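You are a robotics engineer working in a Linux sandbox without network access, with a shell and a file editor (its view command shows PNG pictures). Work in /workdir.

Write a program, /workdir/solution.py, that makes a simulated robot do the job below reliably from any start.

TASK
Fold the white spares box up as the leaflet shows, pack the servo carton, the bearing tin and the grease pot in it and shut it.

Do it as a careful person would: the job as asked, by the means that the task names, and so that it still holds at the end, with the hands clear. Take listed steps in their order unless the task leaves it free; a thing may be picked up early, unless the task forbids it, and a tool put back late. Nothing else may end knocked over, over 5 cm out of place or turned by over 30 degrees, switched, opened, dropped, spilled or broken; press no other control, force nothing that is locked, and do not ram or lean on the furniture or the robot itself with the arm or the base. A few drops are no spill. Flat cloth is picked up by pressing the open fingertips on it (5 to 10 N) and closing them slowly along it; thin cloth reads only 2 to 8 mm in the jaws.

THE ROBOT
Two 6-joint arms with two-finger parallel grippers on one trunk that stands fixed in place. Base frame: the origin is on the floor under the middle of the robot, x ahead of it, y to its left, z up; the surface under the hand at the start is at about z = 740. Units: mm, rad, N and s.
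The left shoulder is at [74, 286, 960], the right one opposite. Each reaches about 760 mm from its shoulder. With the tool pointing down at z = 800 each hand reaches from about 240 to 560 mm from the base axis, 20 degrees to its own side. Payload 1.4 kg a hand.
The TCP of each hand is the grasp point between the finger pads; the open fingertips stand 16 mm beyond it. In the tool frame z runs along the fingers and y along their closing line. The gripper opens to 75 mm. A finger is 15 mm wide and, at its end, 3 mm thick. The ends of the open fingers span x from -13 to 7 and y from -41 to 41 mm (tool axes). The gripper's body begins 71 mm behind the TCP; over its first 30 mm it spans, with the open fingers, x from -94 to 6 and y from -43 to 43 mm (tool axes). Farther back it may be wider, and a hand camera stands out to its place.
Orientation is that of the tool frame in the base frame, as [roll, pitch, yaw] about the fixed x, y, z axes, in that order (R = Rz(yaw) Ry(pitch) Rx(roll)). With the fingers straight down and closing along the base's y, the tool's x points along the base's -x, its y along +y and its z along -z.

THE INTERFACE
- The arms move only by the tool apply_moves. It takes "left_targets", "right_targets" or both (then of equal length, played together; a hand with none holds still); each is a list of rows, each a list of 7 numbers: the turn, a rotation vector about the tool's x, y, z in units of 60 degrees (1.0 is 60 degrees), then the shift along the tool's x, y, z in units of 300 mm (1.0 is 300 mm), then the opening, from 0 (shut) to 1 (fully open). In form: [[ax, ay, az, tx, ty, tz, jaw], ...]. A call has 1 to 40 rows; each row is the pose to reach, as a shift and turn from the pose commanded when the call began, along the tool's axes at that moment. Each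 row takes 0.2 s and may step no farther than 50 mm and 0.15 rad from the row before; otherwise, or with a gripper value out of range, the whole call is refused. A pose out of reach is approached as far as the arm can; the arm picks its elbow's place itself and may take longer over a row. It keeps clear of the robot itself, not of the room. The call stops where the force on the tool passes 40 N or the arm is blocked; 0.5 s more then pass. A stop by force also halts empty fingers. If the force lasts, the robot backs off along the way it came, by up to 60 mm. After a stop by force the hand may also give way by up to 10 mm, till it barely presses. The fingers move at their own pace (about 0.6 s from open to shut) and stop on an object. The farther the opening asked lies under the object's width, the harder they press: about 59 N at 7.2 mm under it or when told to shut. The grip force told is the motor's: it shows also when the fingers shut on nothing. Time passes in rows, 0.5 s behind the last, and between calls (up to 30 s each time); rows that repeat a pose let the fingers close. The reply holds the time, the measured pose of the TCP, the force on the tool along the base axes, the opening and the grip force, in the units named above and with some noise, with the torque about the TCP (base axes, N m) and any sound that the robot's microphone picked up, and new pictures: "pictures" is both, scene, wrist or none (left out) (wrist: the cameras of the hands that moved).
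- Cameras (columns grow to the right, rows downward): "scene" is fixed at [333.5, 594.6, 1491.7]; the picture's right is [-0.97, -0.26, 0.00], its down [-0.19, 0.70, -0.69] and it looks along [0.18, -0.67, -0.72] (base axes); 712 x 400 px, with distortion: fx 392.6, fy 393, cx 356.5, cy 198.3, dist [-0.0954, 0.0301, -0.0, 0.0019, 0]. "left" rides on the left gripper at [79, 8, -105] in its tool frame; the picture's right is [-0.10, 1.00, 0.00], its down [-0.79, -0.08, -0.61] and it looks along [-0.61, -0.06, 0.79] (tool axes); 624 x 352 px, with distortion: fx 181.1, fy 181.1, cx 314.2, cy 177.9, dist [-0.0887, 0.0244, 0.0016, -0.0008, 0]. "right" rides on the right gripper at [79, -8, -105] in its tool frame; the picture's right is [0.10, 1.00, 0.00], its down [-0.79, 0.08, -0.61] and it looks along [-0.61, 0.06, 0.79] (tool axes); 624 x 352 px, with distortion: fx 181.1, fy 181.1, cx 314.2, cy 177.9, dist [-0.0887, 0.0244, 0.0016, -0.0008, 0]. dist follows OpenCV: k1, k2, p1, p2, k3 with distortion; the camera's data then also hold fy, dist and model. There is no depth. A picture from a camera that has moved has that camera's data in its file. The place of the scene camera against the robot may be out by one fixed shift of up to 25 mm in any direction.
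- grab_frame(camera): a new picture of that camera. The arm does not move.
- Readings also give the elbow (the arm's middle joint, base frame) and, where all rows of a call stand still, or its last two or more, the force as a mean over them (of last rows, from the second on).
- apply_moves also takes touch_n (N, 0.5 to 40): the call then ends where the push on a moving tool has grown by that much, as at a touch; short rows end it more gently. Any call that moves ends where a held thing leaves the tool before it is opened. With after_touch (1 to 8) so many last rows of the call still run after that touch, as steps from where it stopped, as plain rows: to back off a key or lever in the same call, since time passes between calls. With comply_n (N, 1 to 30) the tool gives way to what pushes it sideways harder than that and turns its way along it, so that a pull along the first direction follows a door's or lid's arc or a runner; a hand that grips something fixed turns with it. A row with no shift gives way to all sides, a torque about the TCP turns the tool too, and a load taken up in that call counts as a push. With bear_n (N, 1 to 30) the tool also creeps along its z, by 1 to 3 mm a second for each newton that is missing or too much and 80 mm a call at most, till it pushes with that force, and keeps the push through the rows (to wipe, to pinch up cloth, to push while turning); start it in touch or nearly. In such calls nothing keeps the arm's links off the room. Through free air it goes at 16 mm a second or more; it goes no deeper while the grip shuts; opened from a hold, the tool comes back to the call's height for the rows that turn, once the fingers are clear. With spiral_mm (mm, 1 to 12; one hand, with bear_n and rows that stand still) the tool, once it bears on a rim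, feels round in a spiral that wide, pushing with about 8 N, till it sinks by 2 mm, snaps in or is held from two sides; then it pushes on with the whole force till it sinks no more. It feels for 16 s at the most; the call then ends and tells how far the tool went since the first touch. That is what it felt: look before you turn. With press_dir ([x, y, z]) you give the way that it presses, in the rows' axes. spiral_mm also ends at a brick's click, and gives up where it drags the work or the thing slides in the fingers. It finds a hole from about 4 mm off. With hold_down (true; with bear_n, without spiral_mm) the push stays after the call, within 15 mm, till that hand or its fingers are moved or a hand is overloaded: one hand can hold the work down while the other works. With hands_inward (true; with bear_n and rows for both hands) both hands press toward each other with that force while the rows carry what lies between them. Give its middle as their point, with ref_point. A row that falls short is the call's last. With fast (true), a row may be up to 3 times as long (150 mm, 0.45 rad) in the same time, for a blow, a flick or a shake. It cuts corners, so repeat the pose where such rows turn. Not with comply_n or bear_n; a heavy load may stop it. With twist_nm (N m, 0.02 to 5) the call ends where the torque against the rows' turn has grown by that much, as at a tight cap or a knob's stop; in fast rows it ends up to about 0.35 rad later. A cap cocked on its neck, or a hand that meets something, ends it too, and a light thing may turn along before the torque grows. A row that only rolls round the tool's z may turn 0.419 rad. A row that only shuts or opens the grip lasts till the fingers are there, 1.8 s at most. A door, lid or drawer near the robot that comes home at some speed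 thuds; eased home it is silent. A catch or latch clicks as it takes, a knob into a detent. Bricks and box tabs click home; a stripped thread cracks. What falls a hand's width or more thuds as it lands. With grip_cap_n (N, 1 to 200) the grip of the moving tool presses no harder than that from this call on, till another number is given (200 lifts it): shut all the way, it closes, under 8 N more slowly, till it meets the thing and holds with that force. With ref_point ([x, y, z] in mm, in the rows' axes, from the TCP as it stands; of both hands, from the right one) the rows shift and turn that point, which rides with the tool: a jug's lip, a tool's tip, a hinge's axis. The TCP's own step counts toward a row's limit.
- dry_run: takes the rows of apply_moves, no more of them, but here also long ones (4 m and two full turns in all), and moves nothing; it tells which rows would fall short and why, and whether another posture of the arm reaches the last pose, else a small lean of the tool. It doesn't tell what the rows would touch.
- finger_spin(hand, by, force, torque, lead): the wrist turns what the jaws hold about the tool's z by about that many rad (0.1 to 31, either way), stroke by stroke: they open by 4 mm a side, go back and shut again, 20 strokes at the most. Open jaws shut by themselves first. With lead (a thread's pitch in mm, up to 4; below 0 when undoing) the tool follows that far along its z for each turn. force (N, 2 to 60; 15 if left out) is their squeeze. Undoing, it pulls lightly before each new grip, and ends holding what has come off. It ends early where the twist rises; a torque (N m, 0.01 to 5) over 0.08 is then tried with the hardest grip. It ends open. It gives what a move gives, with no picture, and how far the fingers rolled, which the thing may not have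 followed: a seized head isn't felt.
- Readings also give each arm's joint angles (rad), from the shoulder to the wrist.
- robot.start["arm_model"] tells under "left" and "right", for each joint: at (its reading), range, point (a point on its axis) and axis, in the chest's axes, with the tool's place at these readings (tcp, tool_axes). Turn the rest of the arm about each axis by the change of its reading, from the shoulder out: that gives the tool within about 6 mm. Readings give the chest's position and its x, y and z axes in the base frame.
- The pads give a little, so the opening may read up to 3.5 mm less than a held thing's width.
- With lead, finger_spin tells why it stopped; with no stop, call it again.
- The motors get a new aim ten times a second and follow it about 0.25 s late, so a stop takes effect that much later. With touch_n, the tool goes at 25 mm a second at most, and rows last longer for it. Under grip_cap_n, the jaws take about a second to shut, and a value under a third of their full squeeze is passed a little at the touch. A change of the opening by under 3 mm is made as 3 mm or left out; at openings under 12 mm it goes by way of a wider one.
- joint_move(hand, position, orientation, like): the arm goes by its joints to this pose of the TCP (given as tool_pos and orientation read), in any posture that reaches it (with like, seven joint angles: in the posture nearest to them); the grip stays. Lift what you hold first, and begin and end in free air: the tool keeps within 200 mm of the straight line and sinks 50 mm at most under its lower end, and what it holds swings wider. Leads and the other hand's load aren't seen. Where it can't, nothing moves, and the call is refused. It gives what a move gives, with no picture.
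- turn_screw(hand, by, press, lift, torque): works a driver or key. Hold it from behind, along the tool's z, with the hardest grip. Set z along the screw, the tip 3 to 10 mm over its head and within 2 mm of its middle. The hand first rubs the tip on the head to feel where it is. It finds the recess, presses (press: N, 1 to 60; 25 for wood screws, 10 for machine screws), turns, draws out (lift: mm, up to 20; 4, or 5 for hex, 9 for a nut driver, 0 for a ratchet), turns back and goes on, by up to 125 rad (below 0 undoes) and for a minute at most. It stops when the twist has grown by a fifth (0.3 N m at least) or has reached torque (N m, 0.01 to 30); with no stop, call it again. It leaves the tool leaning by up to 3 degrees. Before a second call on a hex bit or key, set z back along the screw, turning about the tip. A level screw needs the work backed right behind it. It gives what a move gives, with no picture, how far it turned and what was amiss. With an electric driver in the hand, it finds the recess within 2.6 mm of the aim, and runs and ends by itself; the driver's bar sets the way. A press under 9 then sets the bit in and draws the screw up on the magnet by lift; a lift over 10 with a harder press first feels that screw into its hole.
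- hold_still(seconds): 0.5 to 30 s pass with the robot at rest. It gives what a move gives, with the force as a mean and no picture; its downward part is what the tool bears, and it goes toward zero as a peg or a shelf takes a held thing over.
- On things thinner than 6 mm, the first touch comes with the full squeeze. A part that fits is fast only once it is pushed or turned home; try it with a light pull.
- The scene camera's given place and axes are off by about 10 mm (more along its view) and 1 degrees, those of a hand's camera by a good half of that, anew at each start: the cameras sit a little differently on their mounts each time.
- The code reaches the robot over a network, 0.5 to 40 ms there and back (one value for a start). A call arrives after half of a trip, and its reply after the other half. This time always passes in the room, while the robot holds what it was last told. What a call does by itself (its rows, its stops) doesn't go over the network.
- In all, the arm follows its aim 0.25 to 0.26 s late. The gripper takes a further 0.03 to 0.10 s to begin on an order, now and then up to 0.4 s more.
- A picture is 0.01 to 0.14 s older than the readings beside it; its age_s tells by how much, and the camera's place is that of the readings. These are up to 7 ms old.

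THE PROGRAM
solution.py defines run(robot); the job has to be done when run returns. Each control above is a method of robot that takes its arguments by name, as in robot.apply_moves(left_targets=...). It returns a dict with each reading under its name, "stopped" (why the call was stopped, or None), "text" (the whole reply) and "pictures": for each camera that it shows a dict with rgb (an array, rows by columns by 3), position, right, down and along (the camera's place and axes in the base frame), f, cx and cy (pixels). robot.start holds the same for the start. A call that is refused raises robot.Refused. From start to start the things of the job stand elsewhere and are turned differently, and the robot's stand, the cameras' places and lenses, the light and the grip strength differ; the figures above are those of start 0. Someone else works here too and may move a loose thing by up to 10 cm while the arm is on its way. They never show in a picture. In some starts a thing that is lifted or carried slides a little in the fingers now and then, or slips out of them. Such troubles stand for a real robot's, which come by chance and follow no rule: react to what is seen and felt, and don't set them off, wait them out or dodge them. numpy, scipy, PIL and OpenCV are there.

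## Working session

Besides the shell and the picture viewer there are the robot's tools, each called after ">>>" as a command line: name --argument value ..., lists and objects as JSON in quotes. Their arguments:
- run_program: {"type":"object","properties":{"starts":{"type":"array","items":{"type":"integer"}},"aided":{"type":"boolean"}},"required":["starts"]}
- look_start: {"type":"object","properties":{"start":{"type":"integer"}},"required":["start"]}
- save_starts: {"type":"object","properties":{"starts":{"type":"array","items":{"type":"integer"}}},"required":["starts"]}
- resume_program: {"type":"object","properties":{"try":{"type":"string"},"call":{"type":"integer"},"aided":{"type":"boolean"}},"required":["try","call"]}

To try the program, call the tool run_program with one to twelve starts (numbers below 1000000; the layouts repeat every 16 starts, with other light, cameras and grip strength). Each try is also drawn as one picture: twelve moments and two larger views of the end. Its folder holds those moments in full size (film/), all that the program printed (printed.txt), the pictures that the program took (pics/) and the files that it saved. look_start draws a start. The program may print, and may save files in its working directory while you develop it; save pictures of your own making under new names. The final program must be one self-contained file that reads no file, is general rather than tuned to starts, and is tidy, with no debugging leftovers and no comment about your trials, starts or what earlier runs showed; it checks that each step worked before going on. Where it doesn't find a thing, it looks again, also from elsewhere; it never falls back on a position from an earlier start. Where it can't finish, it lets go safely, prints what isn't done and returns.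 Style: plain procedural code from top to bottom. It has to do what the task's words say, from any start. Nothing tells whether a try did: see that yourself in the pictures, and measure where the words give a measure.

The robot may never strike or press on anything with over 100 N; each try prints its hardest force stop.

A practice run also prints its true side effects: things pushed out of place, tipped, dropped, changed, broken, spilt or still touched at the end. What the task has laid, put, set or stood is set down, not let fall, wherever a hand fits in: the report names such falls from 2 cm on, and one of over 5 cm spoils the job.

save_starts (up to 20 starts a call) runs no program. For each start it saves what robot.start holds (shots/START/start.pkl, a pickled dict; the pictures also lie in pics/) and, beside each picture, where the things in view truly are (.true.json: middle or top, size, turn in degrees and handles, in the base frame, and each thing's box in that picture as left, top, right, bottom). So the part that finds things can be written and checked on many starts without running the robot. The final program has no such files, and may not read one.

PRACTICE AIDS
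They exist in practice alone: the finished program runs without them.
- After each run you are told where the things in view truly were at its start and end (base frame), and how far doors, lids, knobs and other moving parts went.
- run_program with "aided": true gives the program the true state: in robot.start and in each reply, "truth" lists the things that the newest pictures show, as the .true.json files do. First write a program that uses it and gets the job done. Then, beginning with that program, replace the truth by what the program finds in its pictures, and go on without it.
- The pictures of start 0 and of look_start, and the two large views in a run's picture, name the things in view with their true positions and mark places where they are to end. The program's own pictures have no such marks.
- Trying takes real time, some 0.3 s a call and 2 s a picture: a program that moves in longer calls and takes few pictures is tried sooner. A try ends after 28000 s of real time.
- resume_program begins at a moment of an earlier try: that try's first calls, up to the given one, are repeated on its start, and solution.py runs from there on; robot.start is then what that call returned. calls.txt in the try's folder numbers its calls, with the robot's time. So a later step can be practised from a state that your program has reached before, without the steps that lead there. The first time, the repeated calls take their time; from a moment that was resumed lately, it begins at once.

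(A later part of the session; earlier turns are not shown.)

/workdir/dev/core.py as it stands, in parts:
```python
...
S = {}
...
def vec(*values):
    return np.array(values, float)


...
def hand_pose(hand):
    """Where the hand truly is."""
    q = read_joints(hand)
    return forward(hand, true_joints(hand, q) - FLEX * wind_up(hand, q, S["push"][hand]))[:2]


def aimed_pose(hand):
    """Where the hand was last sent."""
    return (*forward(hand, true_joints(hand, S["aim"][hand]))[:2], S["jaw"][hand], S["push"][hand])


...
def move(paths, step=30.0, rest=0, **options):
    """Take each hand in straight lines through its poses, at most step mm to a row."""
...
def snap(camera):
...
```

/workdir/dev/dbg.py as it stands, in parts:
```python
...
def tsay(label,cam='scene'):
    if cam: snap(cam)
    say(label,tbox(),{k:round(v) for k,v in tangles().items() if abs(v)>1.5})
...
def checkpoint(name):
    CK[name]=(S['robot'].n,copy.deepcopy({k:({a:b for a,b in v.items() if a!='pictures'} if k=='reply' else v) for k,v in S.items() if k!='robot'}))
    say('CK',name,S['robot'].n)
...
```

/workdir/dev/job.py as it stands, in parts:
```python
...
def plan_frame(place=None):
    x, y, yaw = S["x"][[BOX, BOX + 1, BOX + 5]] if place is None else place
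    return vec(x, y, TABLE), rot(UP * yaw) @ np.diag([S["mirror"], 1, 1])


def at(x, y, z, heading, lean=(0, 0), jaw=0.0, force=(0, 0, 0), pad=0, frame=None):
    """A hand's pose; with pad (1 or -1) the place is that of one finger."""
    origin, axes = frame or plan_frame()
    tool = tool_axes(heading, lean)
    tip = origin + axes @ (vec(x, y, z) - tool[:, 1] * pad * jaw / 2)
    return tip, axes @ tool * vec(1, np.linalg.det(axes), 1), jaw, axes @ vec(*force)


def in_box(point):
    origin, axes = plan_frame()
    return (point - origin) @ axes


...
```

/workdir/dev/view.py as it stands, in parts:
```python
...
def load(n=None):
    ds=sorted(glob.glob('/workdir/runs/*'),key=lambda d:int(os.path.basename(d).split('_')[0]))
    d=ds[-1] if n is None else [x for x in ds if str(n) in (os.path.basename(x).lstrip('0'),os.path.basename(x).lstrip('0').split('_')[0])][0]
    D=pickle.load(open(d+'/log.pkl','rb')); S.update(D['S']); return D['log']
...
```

```bash
cd /workdir && cat dev/dbg.py dev/x5.py dev/x6.py dev/dry.py dev/view.py mk.sh rs.py o.sh; cat runs/018_start0/out.txt
```

```text
# ---- development only
import pickle, copy, time
LOG=[]
def note(kind,reply,shot=None,*more):
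    e={'kind':kind,'wall':time.time(),'tag':S.get('tag'),'more':more,'x':S['x'].copy(),'aim':dict(S['aim']),'sent':dict(S['sent']),'drift':dict(S['drift'])}
    if reply is not None: e['reply']={k:v for k,v in reply.items() if k not in('pictures','text')}; e['text']=[l for l in reply.get('text','').split('\n') if not l.startswith(('left_','right_','chest','clock')) and 'joints allow' not in l]
    if reply is not None and 'truth' in reply: S['truth']=reply['truth']
    if kind=='snap': e['shot']={k:v for k,v in shot.items() if k!='smooth'}; e['cov']=S['cov'].astype(np.float64)
    if kind=='fit' and 'x' in shot: e['x']=shot['x']
    LOG.append(e)
OUT=[]
def say(*a):
    OUT.append(' '.join(str(np.round(v,1)) if isinstance(v,(np.ndarray,float)) else str(v) for v in a))
def dump():
    pickle.dump({'ck':CK,'log':LOG,'model':S['model'],'mount':S['mount'],'S':{k:v for k,v in S.items() if k not in('robot','reply')}},open('log.pkl','wb'))
    open('out.txt','w').write('\n'.join(OUT)+'\n')
NAMES={'left side':'side-','right side':'side+','left front ear':'front ear-','right front ear':'front ear+','left back ear':'back ear-','right back ear':'back ear+','front wall':'front','wall top':'top','inner wall':'inner','back wall':'back','lid':'lid','lid flap':'flap','left lid wing':'wing-','right lid wing':'wing+'}
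def tangles(tr=None):
    return {NAMES[t['name'][17:]]:t['now'] for t in (tr or S.get('truth',[])) if 'now' in t and t['name'][17:] in NAMES}
def tbox(tr=None):
    for t in (tr or S.get('truth',[])):
        if t['name']=='white spares box': return t['centre'],t['yaw'],t['tilt']
def tsay(label,cam='scene'):
    if cam: snap(cam)
    say(label,tbox(),{k:round(v) for k,v in tangles().items() if abs(v)>1.5})
CK={}
class Counted:
    def __init__(s,r,n): s.r=r; s.n=n; s.Refused=r.Refused; s.start=r.start
    def __getattr__(s,k):
        f=getattr(s.r,k)
        def g(**kw):
            s.n+=1
            return f(**kw)
        return g
def checkpoint(name):
    CK[name]=(S['robot'].n,copy.deepcopy({k:({a:b for a,b in v.items() if a!='pictures'} if k=='reply' else v) for k,v in S.items() if k!='robot'}))
    say('CK',name,S['robot'].n)
def run(robot):
    try:
        if 'RESUME' in globals():
            import base64
            n,st=pickle.loads(base64.b64decode(RESUME)); S.update(st); S['robot']=Counted(robot,n)
            globals()[ENTRY]()
        else: job(Counted(robot,0))
    except Exception as e:
        import traceback; say('EXC',repr(e),[(f.name,f.lineno) for f in traceback.extract_tb(e.__traceback__)])
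        try: S['tag']='exc'; tsay('at exc')
        except Exception: pass
    dump()
def job(robot):
    begin(robot); S['tag']='find'; find_blank(); say('scene',S['x'][BOX:BOX+6])
    for h in HANDS: survey(h,VIEWS[:2])
    checkpoint('seen'); S['tag']='drag'
    drag_blank(work_place())
    for h in HANDS: survey(h,VIEWS)
    checkpoint('placed')
    folds()
def job(robot): pass
def rest():
    side=1
    hand, other = (S["lid hand"], S["front hand"])[::side]
    name, y, heading = panel("side", side), 0, -90 * side
    lean = (-8 * side, -12 * side)
    S["tag"] = name
    hold(other, -60, -15, -70, (14, 12), 18); say('hold',in_box(hand_pose(other)[0]),S['reply'][other+'_force'])
    pry(hand, other, (91.5 * side, y), (side, 0), 50.5, heading, lean, 11)
    def pose(out, z, inward=0.0, up=0.0):
        return at((91.5 + out) * side, y, z, heading, lean, 0, (-inward * side, 0, up))
    def go(l,*ps):
        move({hand:list(ps)},step=8,rest=1); A=plan_frame()[1]; tsay('%s %s F%s'%(l,np.round(in_box(hand_pose(hand)[0])-vec(91.5,0,0),1),np.round(S['reply'][hand+'_force']@A,1)),None)
    go('a',pose(62, 25), pose(60, 3), pose(47, 3), pose(45, 4, 3, 2), pose(35, 18, 5, 2))
    go('b',pose(21, 26, 5, 1))
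    go('rel',pose(21,26),pose(50,15))
    go('c',pose(21, 26, 5, 1),pose(8, 30, 5))
    go('d',pose(0, 32, 6))
    go('rel',pose(0,32),pose(20,28))
    go('rel',pose(45,22))
    go('e',pose(8, 30, 5),pose(-8, 32, 7))
    go('f',pose(-12, 31, 7,-2))
    go('rel',pose(-12,31),pose(5,30))
    go('rel',pose(35,25))
    go('g',pose(0, 32, 6),pose(-12, 32, 7,-2),pose(-22, 30, 6,-4))
    go('h',pose(-28, 26, 5,-6))
    go('rel',pose(-22,30),pose(-10,34),pose(5,30))
    go('rel',pose(35,25))
    S['robot'].hold_still(seconds=5); go('wait',pose(35,70))
    snap('scene')
    checkpoint('bent')
# offline clearance check: dry.py 'code' [x y yaw mirror]
import sys,pickle,collections
import numpy as np
np.set_printoptions(precision=1,suppress=True,linewidth=170)
src=''.join(open('/workdir/dev/%s.py'%n).read() for n in ('core','job'))
exec(src)
st=pickle.load(open('/workdir/shots/8/start.pkl','rb'))
class R: start=st
begin(R)
nop=lambda *a,**k:None
note=say=tsay=checkpoint=settle=resync=nop
look=lambda *a:100
S['reply']=collections.defaultdict(lambda:np.zeros(3)); S['robot'].hold_still=nop
def tangles(): return {}
def read_joints(h,r=None): return S['aim'][h]
def hand_pose(h): return aimed_pose(h)[:2]
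def push_home(hand,name,deg):
    a,l,n=pushed_to(hand,name); print('   push_home',name,'at %.0f lever %.0f'%(a,l)); expect(name,deg-SPRING,1)
NM=['tip','finger','fback','body','cyl','cam','stick','j5','wrist','fore']; RAD=np.array([4,12,14,18,31,17,7,49,53,40.])
def spheres(h,q,jaw):
    tip,Rm,ax,P=forward(h,q); out=[]
    T=lambda *v:tip+Rm@vec(*v)
    for s in(-1,1):
        out+=[(0,T(0,s*(jaw/2+1),-4)),(1,T(-10,s*(jaw/2+2),-35)),(2,T(-8,s*(jaw/2+8),-70)),(2,T(-45,s*(jaw/2+8),-68)),(2,T(-80,s*(jaw/2+8),-80))]
        out+=[(3,T(x,s*25,-105)) for x in(-12,-44,-76)]
    out+=[(4,T(-44,0,-z)) for z in(125,155,185)]
    out+=[(5,T(86,8*SIDE[h],-131))]+[(6,T(-44+130*f,8*SIDE[h]*f,-165+34*f)) for f in(.4,.6,.8)]
    out+=[(7,P[4]),(8,P[3]),(8,(P[3]+P[4])/2)]
    e=P[2]; u=unit(P[3]-e); n=np.cross(u,ax[2])
    out+=[(9,P[3]+(e-P[3])*f+n*60*f*.8) for f in(.15,.3,.45,.6)]
    return np.array([k for k,_ in out]),np.array([p for _,p in out])
def plate(frames,name,p):
    o,A=frames[name]; l=(p-o)@A; ol=PANELS[name][3].astype(np.float32)
    d=np.array([max(0,-cv2.pointPolygonTest(ol,(float(a),float(b)),True)) for a,b in l[:,:2]])
    return np.hypot(d,l[:,2])-1.5
REP=collections.OrderedDict(); ROWS=collections.Counter()
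def rec(k,v,w):
    d=REP.setdefault(S.get('tag'),{})
    if k not in d or v<d[k][0]: d[k]=(v,w)
def play(tracks,**o):
    fr=panel_frames(S['x']); n=max(map(len,tracks.values())); ROWS[S.get('tag')]+=n+2.5
    for i in range(n):
        for h,t in tracks.items(): S['aim'][h],S['jaw'][h],S['push'][h]=t[i]
        sp={h:spheres(h,S['aim'][h],S['jaw'][h]) for h in HANDS}
        (k,p),(k2,p2)=sp['left'],sp['right']; d=np.linalg.norm(p[:,None]-p2,axis=2)-RAD[k][:,None]-RAD[k2]
        a,b=np.unravel_index(d.argmin(),d.shape); rec('arms',d.min(),NM[k[a]]+'/'+NM[k2[b]])
        def led(h):
            q=S['aim'][h]; tip,_,ax,P=forward(h,q); return q+np.cross(ax,tip-P)@S['push'][h]/STIFFNESS*1.07
        (k,p),(k2,p2)=[spheres(h,led(h),S['jaw'][h]) for h in HANDS]; d=np.linalg.norm(p[:,None]-p2,axis=2)-RAD[k][:,None]-RAD[k2]
        a,b=np.unravel_index(d.argmin(),d.shape); rec('arms',d.min(),'C:'+NM[k[a]]+'/'+NM[k2[b]])
        for h,kk,pp in (('left',k,p),('right',k2,p2)):
            q=led(h); lo,hi=S['model'][h]['range'].T; m=np.minimum(q-lo,hi-q)+.05; rec('joint',100*m.min(),'C:%s%d'%(h[0],m.argmin()+1))
            d=np.hypot(np.maximum(pp[:,0]-160,0),np.maximum(pp[:,2]-875,0))-RAD[kk]; d[kk==9]=999; rec('beam',d.min(),'C:'+h[0]+NM[kk[d.argmin()]])
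        for h in tracks:
            k,p=sp[h]; q=S['aim'][h]; lo,hi=S['model'][h]['range'].T; m=np.minimum(q-lo,hi-q); rec('joint',100*m.min(),'%s%d'%(h[0],m.argmin()+1))
            d=np.hypot(np.maximum(p[:,0]-160,0),np.maximum(p[:,2]-875,0))-RAD[k]; d[k==9]=999; rec('beam',d.min(),h[0]+NM[k[d.argmin()]])
            d=p[:,0]+RAD[k]-.3*(p[:,2]-740); rec('far',-d.max(),h[0]+NM[k[d.argmax()]])
            d=(p[:,2]-740-RAD[k]); d[k==0]=99; rec('table',d.min(),h[0]+NM[k[d.argmin()]])
            for name in PANELS:
                if abs(fr[name][1][2,2])<.999 or fr[name][0][2]>745:
                    d=plate(fr,name,p)-RAD[k]
                    if d.min()<6: rec(h[0]+':'+name,d.min(),NM[k[d.argmin()]])
def report():
    for t,d in REP.items(): print('%-11s %3.0fs'%(t,ROWS[t]*.2),' '.join('%s=%d(%s)'%(k,v,w) for k,(v,w) in d.items() if v<{'arms':40,'joint':25,'beam':40,'table':8}.get(k,99)))
if __name__=='__main__':
    x,y,yaw,m=[float(v) for v in sys.argv[2:6]] if len(sys.argv)>2 else (380,30,20,1)
    S['mirror']=m=int(m); S['lid hand'],S['front hand']=HANDS[::m]
    S['x'][[BOX,BOX+1,BOX+5]]=x,y*m,np.radians(yaw if m>0 else 180-yaw)
    for h in HANDS: p=parked(h); S['aim'][h]=joints_for(h,p,home_joints(h,p[0]))
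    snap=nop
    def setf(**k):
        for n,v in k.items():
            for c in CREASES:
                if c.rstrip('+-')==n.replace('_',' '): expect(c,v,1)
    try: exec(sys.argv[1])
    except Trouble as e:
        import traceback; print('TROUBLE',e,[(f.name,f.lineno-src.count('\n',0,src.index("# ------------------------------------------------------------ the job's"))+2) for f in traceback.extract_tb(e.__traceback__)][2:])
    report()
import sys,pickle,glob,os
sys.path.insert(0,'/workdir/dev')
import numpy as np,cv2
import core
from core import *
np.set_printoptions(precision=1,suppress=True,linewidth=170)
core.note=lambda *a:None
def load(n=None):
    ds=sorted(glob.glob('/workdir/runs/*'),key=lambda d:int(os.path.basename(d).split('_')[0]))
    d=ds[-1] if n is None else [x for x in ds if str(n) in (os.path.basename(x).lstrip('0'),os.path.basename(x).lstrip('0').split('_')[0])][0]
    D=pickle.load(open(d+'/log.pkl','rb')); S.update(D['S']); return D['log']
def shots(L):
    out=[]
    for i,e in enumerate(L):
        if e['kind']=='snap':
            s=dict(e['shot']); s['smooth']=cv2.GaussianBlur(s['rgb'].astype(np.float32),(0,0),.7); s['i']=i; s['tag']=e['tag']; s['x0']=e['x']; s['cov0']=e['cov']; s['truth']=e['reply'].get('truth')
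            s['x1']=L[i+1]['x'] if i+1<len(L) and L[i+1]['kind']=='fit' else None
            s['more']=L[i+1]['more'] if s['x1'] is not None else None
            out.append(s)
    return out
def draw(s,x=None,z=1,crop=None,gamma=.75):
    im=(255*(s['rgb']/255.)**gamma).astype(np.uint8)
    im=cv2.resize(im,None,fx=z,fy=z,interpolation=cv2.INTER_CUBIC)
    if x is not None:
        v=silhouette(s,x)
        if len(v['points']):
            o,f=find_edges(s,v,np.full(len(v['points']),2.5))
            for p,g in zip(v['pixels'],f&(np.abs(o)<1)): cv2.circle(im,tuple(np.round(((p+.5)*z-.5)*16).astype(int)),14,(0,255,0) if g else (255,0,0),-1,shift=4)
    if crop is not None: im=im[int(crop[1]*z):int(crop[3]*z),int(crop[0]*z):int(crop[2]*z)].copy()
    if s['camera']!='scene': im=im[::-1,::-1].copy()
    cv2.putText(im,'%s %s'%(s.get('k',''),s['tag'] or ''),(4,14),0,.45,(255,255,0),1)
    return im
def sheet(ims,cols,name='a'):
    h=max(i.shape[0] for i in ims); w=max(i.shape[1] for i in ims); rows=-(-len(ims)//cols)
    W=np.zeros((rows*h,cols*w,3),np.uint8)
    for k,i in enumerate(ims): W[k//cols*h:k//cols*h+i.shape[0],k%cols*w:k%cols*w+i.shape[1]]=i
    cv2.imwrite('/workdir/pics/%s.png'%name,W[...,::-1])
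def boxcrop(s,w=200,h=170):
    c=project(s,camera_pose('scene',s,s['x0']),box_frame(s['x0'])[0]+[0,0,40]); u=int(np.clip(c[0]-w/2,0,712-w)); v=int(np.clip(c[1]-h/2,0,400-h)); return (u,v,u+w,v+h)
if __name__=='__main__':
    # view.py run sel [o] : sel = python slice or comma list of shot numbers; o = overlay
    L=load(None if sys.argv[1]=='-' else sys.argv[1]); SS=shots(L)
    for k,s in enumerate(SS): s['k']=k
    if len(sys.argv)==2:
        print(' | '.join('%d %s %s %s'%(s['k'],s['camera'][0],s['tag'],s['more'] or '') for s in SS)); sys.exit()
    sel=[s for part in sys.argv[2].split(',') for s in (eval('SS[%s]'%part) if ':' in part else [SS[int(part)]])]
    opt=sys.argv[3] if len(sys.argv)>3 else ''
    if 's' in opt: sel=[s for s in sel if s['camera']=='scene']
    if 'w' in opt: sel=[s for s in sel if s['camera']!='scene']
    big=2 if 'b' in opt else 1
    ims=[]
    for s in sel:
        x=(s['x1'] if s['x1'] is not None else s['x0']) if 'o' in opt else None
        if s['camera']=='scene': ims.append(draw(s,x,1.6*big,boxcrop(s,200 if 's' in opt else 290,170 if 's' in opt else 165)))
        else: ims.append(draw(s,x,.75*big))
    sheet(ims,max(1,(4 if 's' in opt else 3)//big+(big==2 and 's' not in opt)))
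#!/bin/bash
cd /workdir; cat "$@" > solution.py
#!/usr/bin/env python3
# rs.py RUN[_startN] CKNAME ENTRY : append the checkpoint to solution.py; prints try and call for resume_program
import sys,glob,pickle,base64,os
d=[x for x in sorted(glob.glob('/workdir/runs/*')) if os.path.basename(x).lstrip('0')==sys.argv[1] or os.path.basename(x).lstrip('0').split('_')[0]==sys.argv[1]][0]
ck=pickle.load(open(d+'/log.pkl','rb'))['ck'][sys.argv[2]]
open('/workdir/solution.py','a').write('\nRESUME=%r\nENTRY=%r\n'%(base64.b64encode(pickle.dumps(ck)),sys.argv[3]))
print('try',os.path.basename(d),'call',ck[0])
#!/bin/bash
cd /workdir; for d in $(ls -d runs/* | tail -${1:-1}); do echo "== $d"; tail -n ${2:-200} $d/out.txt; done
hold [-64.4 -17.2   5.7] [-3.2, -2.8, 26.3]
  down [58.9 -0.5] [1.4, -0.5, 6.0]
  edge [47.  1.] [10.4, 2.5, 4.8]
  pried [46.7  1.5] [11.8, 3.8, -1.4] ([380.0, 14.0, 741.0], 21.0, 0) {}
  pried [46.2  6.5] [8.1, 6.1, -0.9] ([380.0, 14.0, 741.0], 21.0, 0) {'side+': 5}
  pried [45.8 10.1] [11.7, 3.5, -1.2] ([380.0, 14.0, 741.0], 21.0, 0) {'side+': 10}
  pried [45.1 13.2] [11.3, 3.2, -2.4] ([380.0, 14.0, 741.0], 21.0, 0) {'side+': 13}
  pried [42.7 21.3] [11.8, 3.9, -1.1] ([380.0, 14.0, 741.0], 21.0, 0) {'side+': 22}
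  pried [35.1 34.6] [10.2, 3.3, 2.1] ([380.0, 14.0, 741.0], 21.0, 0) {'side+': 41}
  freed ([380.0, 14.0, 741.0], 21.0, 0) {'side+': 16}
a [39.9 -5.  24.2] F[ 8.7 -1.5  0.7] ([380.0, 14.0, 741.0], 21.0, 0) {'side+': 35}
b [34.1 -5.3 31.5] F[ 9.1 -1.9  1.2] ([380.0, 14.0, 741.0], 21.0, 0) {'side+': 45}
rel [51.1  0.2 15.4] F[ 1.2 -1.   0.5] ([380.0, 14.0, 741.0], 21.0, 0) {'side+': 20}
c [22.6 -0.8 41. ] F[7.9 0.1 3.9] ([380.0, 14.0, 741.0], 21.0, 0) {'side+': 62}
d [-10.1  -1.1  39.9] F[2.  1.4 1. ] ([380.0, 14.0, 741.0], 21.0, 0) {'side+': 104}
rel [25.6  0.3 31.5] F[-2.   2.2  0.8] ([380.0, 14.0, 741.0], 21.0, 0) {'side+': 62}
rel [45.8  0.6 23.2] F[-3.3  2.8 -0.1] ([380.0, 14.0, 741.0], 21.0, 0) {'side+': 52}
e [-22.8   3.   28.7] F[ 6.2 -1.3 -0.1] ([380.0, 14.0, 741.0], 21.0, 0) {'side+': 132}
f [-24.9   2.7  27.7] F[ 7.9 -1.7  0.1] ([380.0, 14.0, 741.0], 21.0, 0) {'side+': 135, 'back ear+': -2, 'front ear+': -2}
rel [ 8.2  2.4 31.5] F[-2.4  2.4  0.8] ([380.0, 14.0, 741.0], 21.0, 0) {'side+': 84}
rel [34.9  0.3 26.1] F[-2.2  1.5  0.1] ([380.0, 14.0, 741.0], 21.0, 0) {'side+': 71}
g [-24.5   4.   26.1] F[ 7.6 -1.6  3.1] ([380.0, 14.0, 741.0], 21.0, 0) {'side+': 136, 'back ear+': -3, 'front ear+': -3}
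h [-25.5   4.1  24.9] F[ 6.6 -0.1  5.8] ([380.0, 14.0, 741.0], 21.0, 0) {'side+': 138, 'back ear+': -7, 'front ear+': -7}
rel [ 7.6  0.7 31.5] F[-2.3  2.4  0.5] ([380.0, 14.0, 741.0], 21.0, 0) {'side+': 84}
rel [36.2  1.1 27.1] F[-2.5  2.7 -0.5] ([380.0, 14.0, 741.0], 21.0, 0) {'side+': 77}
wait [36.9  0.9 70.2] F[-0.2  1.1 -0.9] ([380.0, 14.0, 741.0], 21.0, 0) {'side+': 77}
CK bent 71
```

View /workdir/start0/pics/000_scene.png

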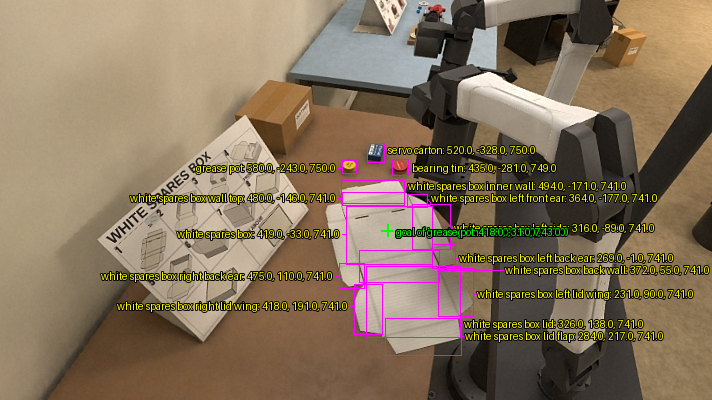

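```bash
cd /workdir && python3 -c "
import json
d=json.load(open('shots/0/pics/000_scene.true.json')) if __import__('os').path.exists('shots/0/pics/000_scene.true.json') else None
import glob;print(glob.glob('shots/0/**',recursive=True))
print(json.dumps(d)[:5000])
"; ls runs/018_start0 runs/018_start0/film runs/018_start0/pics; cat runs/018_start0/calls.txt | tail -5; ls pics
```

```text
['shots/0/', 'shots/0/start.pkl', 'shots/0/pics', 'shots/0/pics/000_scene.png', 'shots/0/pics/000_left.json', 'shots/0/pics/000_left.png', 'shots/0/pics/000_scene.json', 'shots/0/pics/000_scene.true.json', 'shots/0/pics/000_right.true.json', 'shots/0/pics/000_right.png', 'shots/0/pics/000_left.true.json', 'shots/0/pics/000_right.json']
{"time_s": 0.0, "things": [{"name": "white spares box", "centre": [419.0, -33.0, 741.0], "size": [183.0, 148.0, 3.0], "yaw": 28.0, "tilt": 0, "foot_top_z": [740.0, 743.0], "box": [346, 206, 432, 264]}, {"name": "servo carton", "centre": [520.0, -328.0, 750.0], "size": [56.0, 42.0, 21.0], "yaw": 93.0, "tilt": 0, "foot_top_z": [740.0, 761.0], "box": [367, 143, 384, 162]}, {"name": "white spares box inside", "top": [418.0, -31.0, 743.0], "size": [156.0, 111.0], "yaw": 28.0}, {"name": "bearing tin", "centre": [435.0, -281.0, 749.0], "size": [48.0, 48.0, 19.0], "yaw": -64.0, "tilt": 0, "foot_top_z": [740.0, 759.0], "box": [392, 159, 408, 175]}, {"name": "grease pot", "centre": [580.0, -243.0, 750.0], "size": [39.0, 39.0, 20.0], "yaw": -107.0, "tilt": 0, "foot_top_z": [740.0, 760.0], "box": [342, 160, 356, 173]}, {"name": "white spares box left back ear", "centre": [269.0, -1.0, 741.0], "handles": [[267.0, 23.0, 741.0]], "moves": "turns", "axis": [0.88, 0.48, 0.0], "pivot": [282.0, -27.0, 741.0], "now": 0.0, "shut_open": [90.0, 0.0], "box": [432, 244, 455, 268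]}, {"name": "white spares box left lid wing", "centre": [231.0, 90.0, 741.0], "handles": [[212.0, 93.0, 741.0]], "moves": "turns", "axis": [-0.48, 0.88, 0.0], "pivot": [250.0, 96.0, 741.0], "now": 0.0, "shut_open": [90.0, 0.0], "box": [438, 268, 473, 316]}, {"name": "white spares box back wall", "centre": [372.0, 55.0, 741.0], "moves": "turns", "axis": [0.88, 0.48, 0.0], "pivot": [384.0, 32.0, 741.0], "now": -0.0, "shut_open": [90.0, 0.0], "box": [359, 250, 439, 282]}, {"name": "white spares box lid", "centre": [326.0, 138.0, 741.0], "moves": "turns", "axis": [0.88, 0.48, 0.0], "pivot": [359.0, 77.0, 741.0], "now": -0.0, "shut_open": [90.0, 0.0], "box": [366, 266, 460, 337]}, {"name": "white spares box left front ear", "centre": [364.0, -177.0, 741.0], "handles": [[384.0, -192.0, 741.0]], "moves": "turns", "axis": [-0.88, -0.48, 0.0], "pivot": [349.0, -151.0, 741.0], "now": -0.0, "shut_open": [90.0, 0.0], "box": [407, 194, 427, 207]}, {"name": "white spares box left side", "centre": [316.0, -89.0, 741.0], "moves": "turns", "axis": [-0.48, 0.88, 0.0], "pivot": [339.0, -77.0, 741.0], "now": 0.0, "shut_open": [90.0, 0.0], "box": [412, 204, 450, 249]}, {"name": "white spares box lid flap", "centre": [284.0, 217.0, 741.0], "handles": [[277.0, 229.0, 741.0]], "moves": "turns", "axis": [0.88, 0.48, 0.0], "pivot": [294.0, 198.0, 741.0], "now": 0.0, "shut_open": [90.0, 0.0], "box": [385, 318, 461, 355]}, {"name": "white spares box right lid wing", "centre": [418.0, 191.0, 741.0], "handles": [[426.0, 209.0, 741.0]], "moves": "turns", "axis": [0.48, -0.88, 0.0], "pivot": [403.0, 179.0, 741.0], "now": 0.0, "shut_open": [90.0, 0.0], "box": [354, 284, 382, 334]}, {"name": "white spares box right back ear", "centre": [475.0, 110.0, 741.0], "handles": [[460.0, 127.0, 741.0]], "moves":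 "turns", "axis": [0.88, 0.48, 0.0], "pivot": [489.0, 85.0, 741.0], "now": 0.0, "shut_open": [90.0, 0.0], "box": [339, 263, 364, 288]}, {"name": "white spares box wall top", "centre": [480.0, -146.0, 741.0], "moves": "turns", "axis": [-0.88, -0.48, 0.0], "pivot": [479.0, -143.0, 741.0], "now": -0.0, "shut_open": [90.0, 0.0], "box": [342, 192, 404, 205]}, {"name": "white spares box inner wall", "centre": [494.0, -171.0, 741.0], "handles": [[502.0, -186.0, 741.0]], "moves": "turns", "axis": [-0.88, -0.48, 0.0], "pivot": [482.0, -149.0, 741.0], "now": -0.0, "shut_open": [90.0, 0.0], "box": [341, 180, 404, 203]}]}
runs/018_start0:
calls.txt
film
film.png
log.pkl
out.txt
pics
printed.txt
solution.py

runs/018_start0/film:
00_62s.png
01_67s.png
02_73s.png
03_79s.png
04_85s.png
05_90s.png
06_96s.png
07_103s.png
08_110s.png
09_120s.png
10_122s.png
11_122s.png

runs/018_start0/pics:
091_scene.json
091_scene.png
67 112.8 s apply_moves
68 114.4 s apply_moves
69 119.9 s hold_still
70 121.9 s apply_moves
71 122.0 s grab_frame
a.png
b.png
blank0.png
leaf0.png
m0.png
m1.png
m2.png
m3.png
rect.png
```

View /workdir/runs/018_start0/film.png

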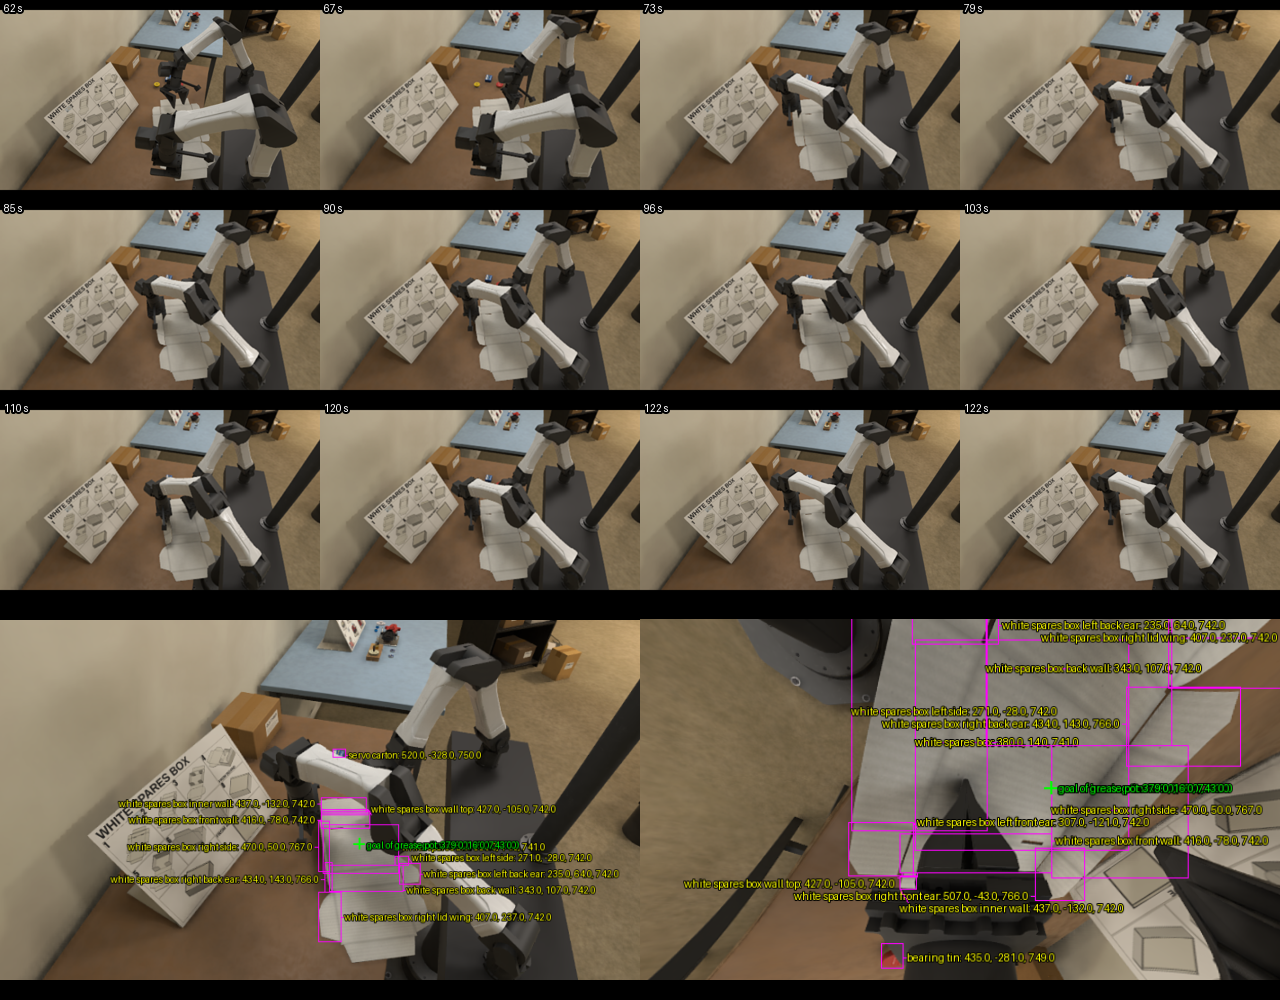

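View /workdir/pics/leaf0.png

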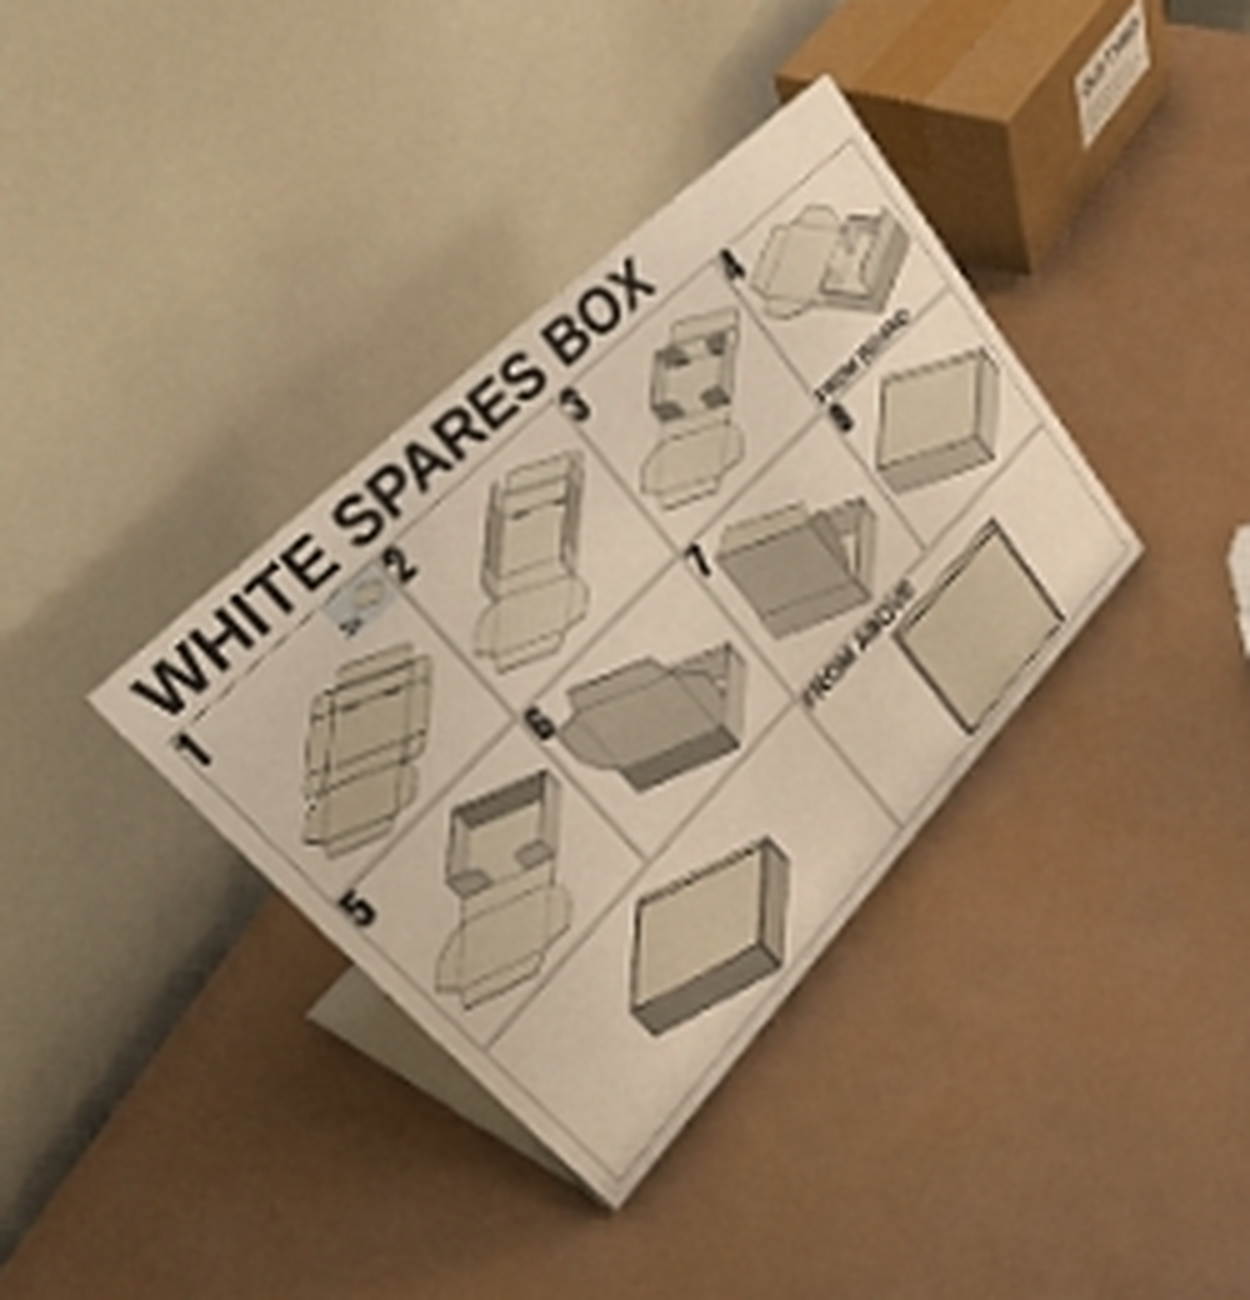

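```bash
cd /workdir
cat > dev/x7.py <<'E'
def job(robot): pass
def rest():
    hand, other = S["lid hand"], S["front hand"]
    S["tag"] = 'creep'
    def pose(out, z, inward=0.0, up=0.0):
        return at((91.5 + out), 0, z, -90, (-8,-12), 0, (-inward, 0, up))
    def go(l,*ps,step=10):
        move({hand:list(ps)},step=step,rest=1); A=plan_frame()[1]; tsay('%s %s F%s'%(l,np.round(in_box(hand_pose(hand)[0])-vec(91.5,0,0),1),np.round(S['reply'][hand+'_force']@A,1)),None)
    def wait(t):
        S['robot'].hold_still(seconds=t); go('waited',aimed_pose(hand))
    go('dn',pose(35,30))
    go('g',pose(0, 32, 4),pose(-12, 32, 6,-2),pose(-22, 30, 6,-4))
    wait(15)
    go('rel',pose(-22,30),pose(-10,34),pose(5,30),pose(35,30))
    go('g',pose(0, 32, 4),pose(-12, 32, 6,-2),pose(-22, 30, 6,-4),pose(-28, 24, 6,-8),pose(-30, 20, 6,-12))
    go('rel',pose(-22,30),pose(-10,34),pose(5,30),pose(35,30))
    def ear(deg,f=0.0,r=42,z=35):
        a=np.radians(deg)
        return at(95-r*np.sin(a),70.7+r*np.cos(a),z,-60,(0,-12),0,(-f*np.cos(a),-f*np.sin(a),0))
    go('to',ear(-40))
    go('e45',ear(-20),ear(0,1),ear(20,1.5),ear(40,1.5))
    go('rel',ear(40),ear(-10))
    go('e90',ear(20,1),ear(40,1.5),ear(60,2),ear(80,2))
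    go('rel',ear(80),ear(50),ear(20))
    go('e130',ear(50,1),ear(80,2),ear(100,2.5),ear(120,2.5))
    go('rel',ear(120),ear(80),ear(40))
    go('e150',ear(80,1),ear(120,2.5),ear(140,3))
    go('e165',ear(160,3.5))
    snap('scene')
    go('rel',ear(150),ear(120),ear(80),ear(40))
    wait(5)
    go('up',ear(40,z=80))
    snap(hand)
    checkpoint('ear')
E
./mk.sh dev/core.py dev/job.py dev/x7.py dev/dbg.py && ./rs.py 18 bent rest
```

```text
try 018_start0 call 71
```

>>> resume_program --try "018_start0" --call 71 --aided true

```text
start 0: the program ran to its end; ended at 183 s after 22 calls; force stops 0; side effects: spares box is still touched; picture: runs/019_start0/film.png
truly, at the start (base frame, mm): white spares box middle [419.0, -33.0, 741.0], turned 28.0 degrees; servo carton middle [520.0, -328.0, 750.0], turned 93.0 degrees; white spares box inside top [418.0, -31.0, 743.0], turned 28.0 degrees; bearing tin middle [435.0, -281.0, 749.0], turned -64.0 degrees; grease pot middle [580.0, -243.0, 750.0], turned -107.0 degrees; white spares box left back ear middle [269.0, -1.0, 741.0], turned to 0.0 degrees (shut 90.0, open 0.0); white spares box left lid wing middle [231.0, 90.0, 741.0], turned to 0.0 degrees (shut 90.0, open 0.0); white spares box back wall middle [372.0, 55.0, 741.0], turned to -0.0 degrees (shut 90.0, open 0.0); white spares box lid middle [326.0, 138.0, 741.0], turned to -0.0 degrees (shut 90.0, open 0.0); white spares box left front ear middle [364.0, -177.0, 741.0], turned to -0.0 degrees (shut 90.0, open 0.0); white spares box left side middle [316.0, -89.0, 741.0], turned to 0.0 degrees (shut 90.0, open 0.0); white spares box lid flap middle [284.0, 217.0, 741.0], turned to 0.0 degrees (shut 90.0, open 0.0); white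 spares box right lid wing middle [418.0, 191.0, 741.0], turned to 0.0 degrees (shut 90.0, open 0.0); white spares box right back ear middle [475.0, 110.0, 741.0], turned to 0.0 degrees (shut 90.0, open 0.0); white spares box wall top middle [480.0, -146.0, 741.0], turned to -0.0 degrees (shut 90.0, open 0.0); white spares box inner wall middle [494.0, -171.0, 741.0], turned to -0.0 degrees (shut 90.0, open 0.0)
truly, at the end (base frame, mm): white spares box middle [380.0, 15.0, 741.0], turned 21.0 degrees; servo carton middle [520.0, -328.0, 750.0], turned 93.0 degrees; white spares box inside top [379.0, 16.0, 743.0], turned 21.0 degrees; bearing tin middle [435.0, -281.0, 749.0], turned -64.0 degrees; grease pot middle [580.0, -243.0, 750.0], turned -107.0 degrees; white spares box left side middle [271.0, -28.0, 742.0], turned to 0.2 degrees (shut 90.0, open 0.0); white spares box right back ear middle [425.0, 107.0, 776.0], turned to 94.1 degrees (shut 90.0, open 0.0); white spares box left front ear middle [307.0, -121.0, 742.0], turned to 0.0 degrees (shut 90.0, open 0.0); white spares box front wall middle [416.0, -78.0, 742.0], turned to 0.1 degrees (shut 90.0, open 0.0); white spares box back wall middle [343.0, 108.0, 742.0], turned to 0.1 degrees (shut 90.0, open 0.0); white spares box right side middle [475.0, 52.0, 765.0], turned to 66.0 degrees (shut 90.0, open 0.0); white spares box wall top middle [427.0, -105.0, 742.0], turned to -0.1 degrees (shut 90.0, open 0.0); white spares box left back ear middle [234.0, 64.0, 742.0], turned to 0.1 degrees (shut 90.0, open 0.0); white spares box right lid wing middle [406.0, 237.0, 742.0], turned to 0.1 degrees (shut 90.0, open 0.0); white spares box lid middle [309.0, 196.0, 742.0], turned to -0.1 degrees (shut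 90.0, open 0.0); white spares box inner wall middle [437.0, -131.0, 742.0], turned to 0.1 degrees (shut 90.0, open 0.0)
truly, parts that move: white spares box left back ear turns from 90 (shut) to 0 (open) degrees: 0 at the start, 0 to 0.1 on the way, 0.1 at the end; white spares box left lid wing turns from 90 (shut) to 0 (open) degrees: 0 at the start, 0 to 0.1 on the way, 0.1 at the end; white spares box back wall turns from 90 (shut) to 0 (open) degrees: -0 at the start, -0 to 0.1 on the way, 0.1 at the end; white spares box lid turns from 90 (shut) to 0 (open) degrees: -0 at the start, -0.1 to -0 on the way, -0.1 at the end; white spares box left front ear turns from 90 (shut) to 0 (open) degrees: -0 at the start, -0 to -0 on the way, 0 at the end; white spares box left side turns from 90 (shut) to 0 (open) degrees: 0 at the start, 0 to 0.2 on the way, 0.2 at the end; white spares box lid flap turns from 90 (shut) to 0 (open) degrees: 0 at the start, 0 to 0.1 on the way, 0.1 at the end; white spares box right lid wing turns from 90 (shut) to 0 (open) degrees: 0 at the start, 0 to 0.1 on the way, 0.1 at the end
```

```bash
cd /workdir && ./o.sh
```

```text
== runs/019_start0
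dn [35.3  2.4 28.7] F[ 0.2 -1.   0.8] ([380.0, 15.0, 741.0], 21.0, 0) {'side+': 77}
g [-23.6   4.5  24.9] F[ 8.1 -0.5  1.8] ([380.0, 15.0, 741.0], 21.0, 0) {'side+': 136, 'back ear+': -3, 'front ear+': -3}
waited [-23.8   4.6  25. ] F[ 7.9 -0.3  2. ] ([380.0, 15.0, 741.0], 21.0, 0) {'side+': 136, 'back ear+': -4, 'front ear+': -4}
rel [36.1 -0.6 31.1] F[-3.2  3.   0.4] ([380.0, 15.0, 741.0], 21.0, 0) {'side+': 81}
g [-26.6   3.7  21.7] F[ 6.1  0.1 11.4] ([380.0, 15.0, 741.0], 21.0, 0) {'side+': 143, 'back ear+': -17, 'front ear+': -17}
rel [35.9  0.4 31.4] F[-1.2  1.7  0.6] ([380.0, 15.0, 741.0], 21.0, 0) {'side+': 82, 'front ear+': -4, 'back ear+': -4}
to [ 29.6 103.9  32.4] F[ 1.4 -1.3  0.4] ([380.0, 15.0, 741.0], 21.0, 0) {'back ear+': -4, 'side+': 82}
e45 [-19.3 106.2  32.5] F[ 3.9  0.1 -0.7] ([380.0, 15.0, 741.0], 21.0, 0) {'back ear+': 30, 'side+': 94}
rel [ 11.4 113.   35.3] F[-2.4  0.9 -0.3] ([380.0, 15.0, 741.0], 21.0, 0) {'back ear+': 12, 'side+': 83}
e90 [-35.8  78.   36.3] F[-1.7  4.3  1.3] ([380.0, 15.0, 741.0], 21.0, 0) {'back ear+': 107, 'side+': 92}
rel [-10.2 111.   35.6] F[-2.1  1.3  0. ] ([380.0, 15.0, 741.0], 21.0, 0) {'back ear+': 53, 'side+': 83}
e130 [-23.6  37.1  40.4] F[-1.4  2.1  0.6] ([380.0, 15.0, 741.0], 21.0, 0) {'back ear+': 156, 'side+': 81, 'front ear+': -4}
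rel [-24.5 105.7  33.1] F[ 0.6 -1.4 -1.3] ([380.0, 15.0, 741.0], 21.0, 0) {'back ear+': 80, 'side+': 76}
e150 [-9.4 24.7 40.9] F[-1.9  2.4 -1. ] ([380.0, 15.0, 741.0], 21.0, 0) {'back ear+': 167, 'side+': 71, 'front ear+': -4}
e165 [ 9.5 19.6 41.5] F[-2.4  1.9  0.4] ([380.0, 15.0, 741.0], 21.0, 0) {'side+': 61, 'back ear+': 172, 'front ear+': -4}
rel [-25.2 105.2  32.8] F[ 0.7 -1.4 -0.8] ([380.0, 15.0, 741.0], 21.0, 0) {'back ear+': 94, 'side+': 66}
waited [-25.2 105.5  32.8] F[ 1.4 -1.1 -0.1] ([380.0, 15.0, 741.0], 21.0, 0) {'back ear+': 94, 'side+': 66}
up [-24.7 105.   78.6] F[ 1.1 -1.1 -0.9] ([380.0, 15.0, 741.0], 21.0, 0) {'back ear+': 94, 'side+': 66}
CK ear 93
```

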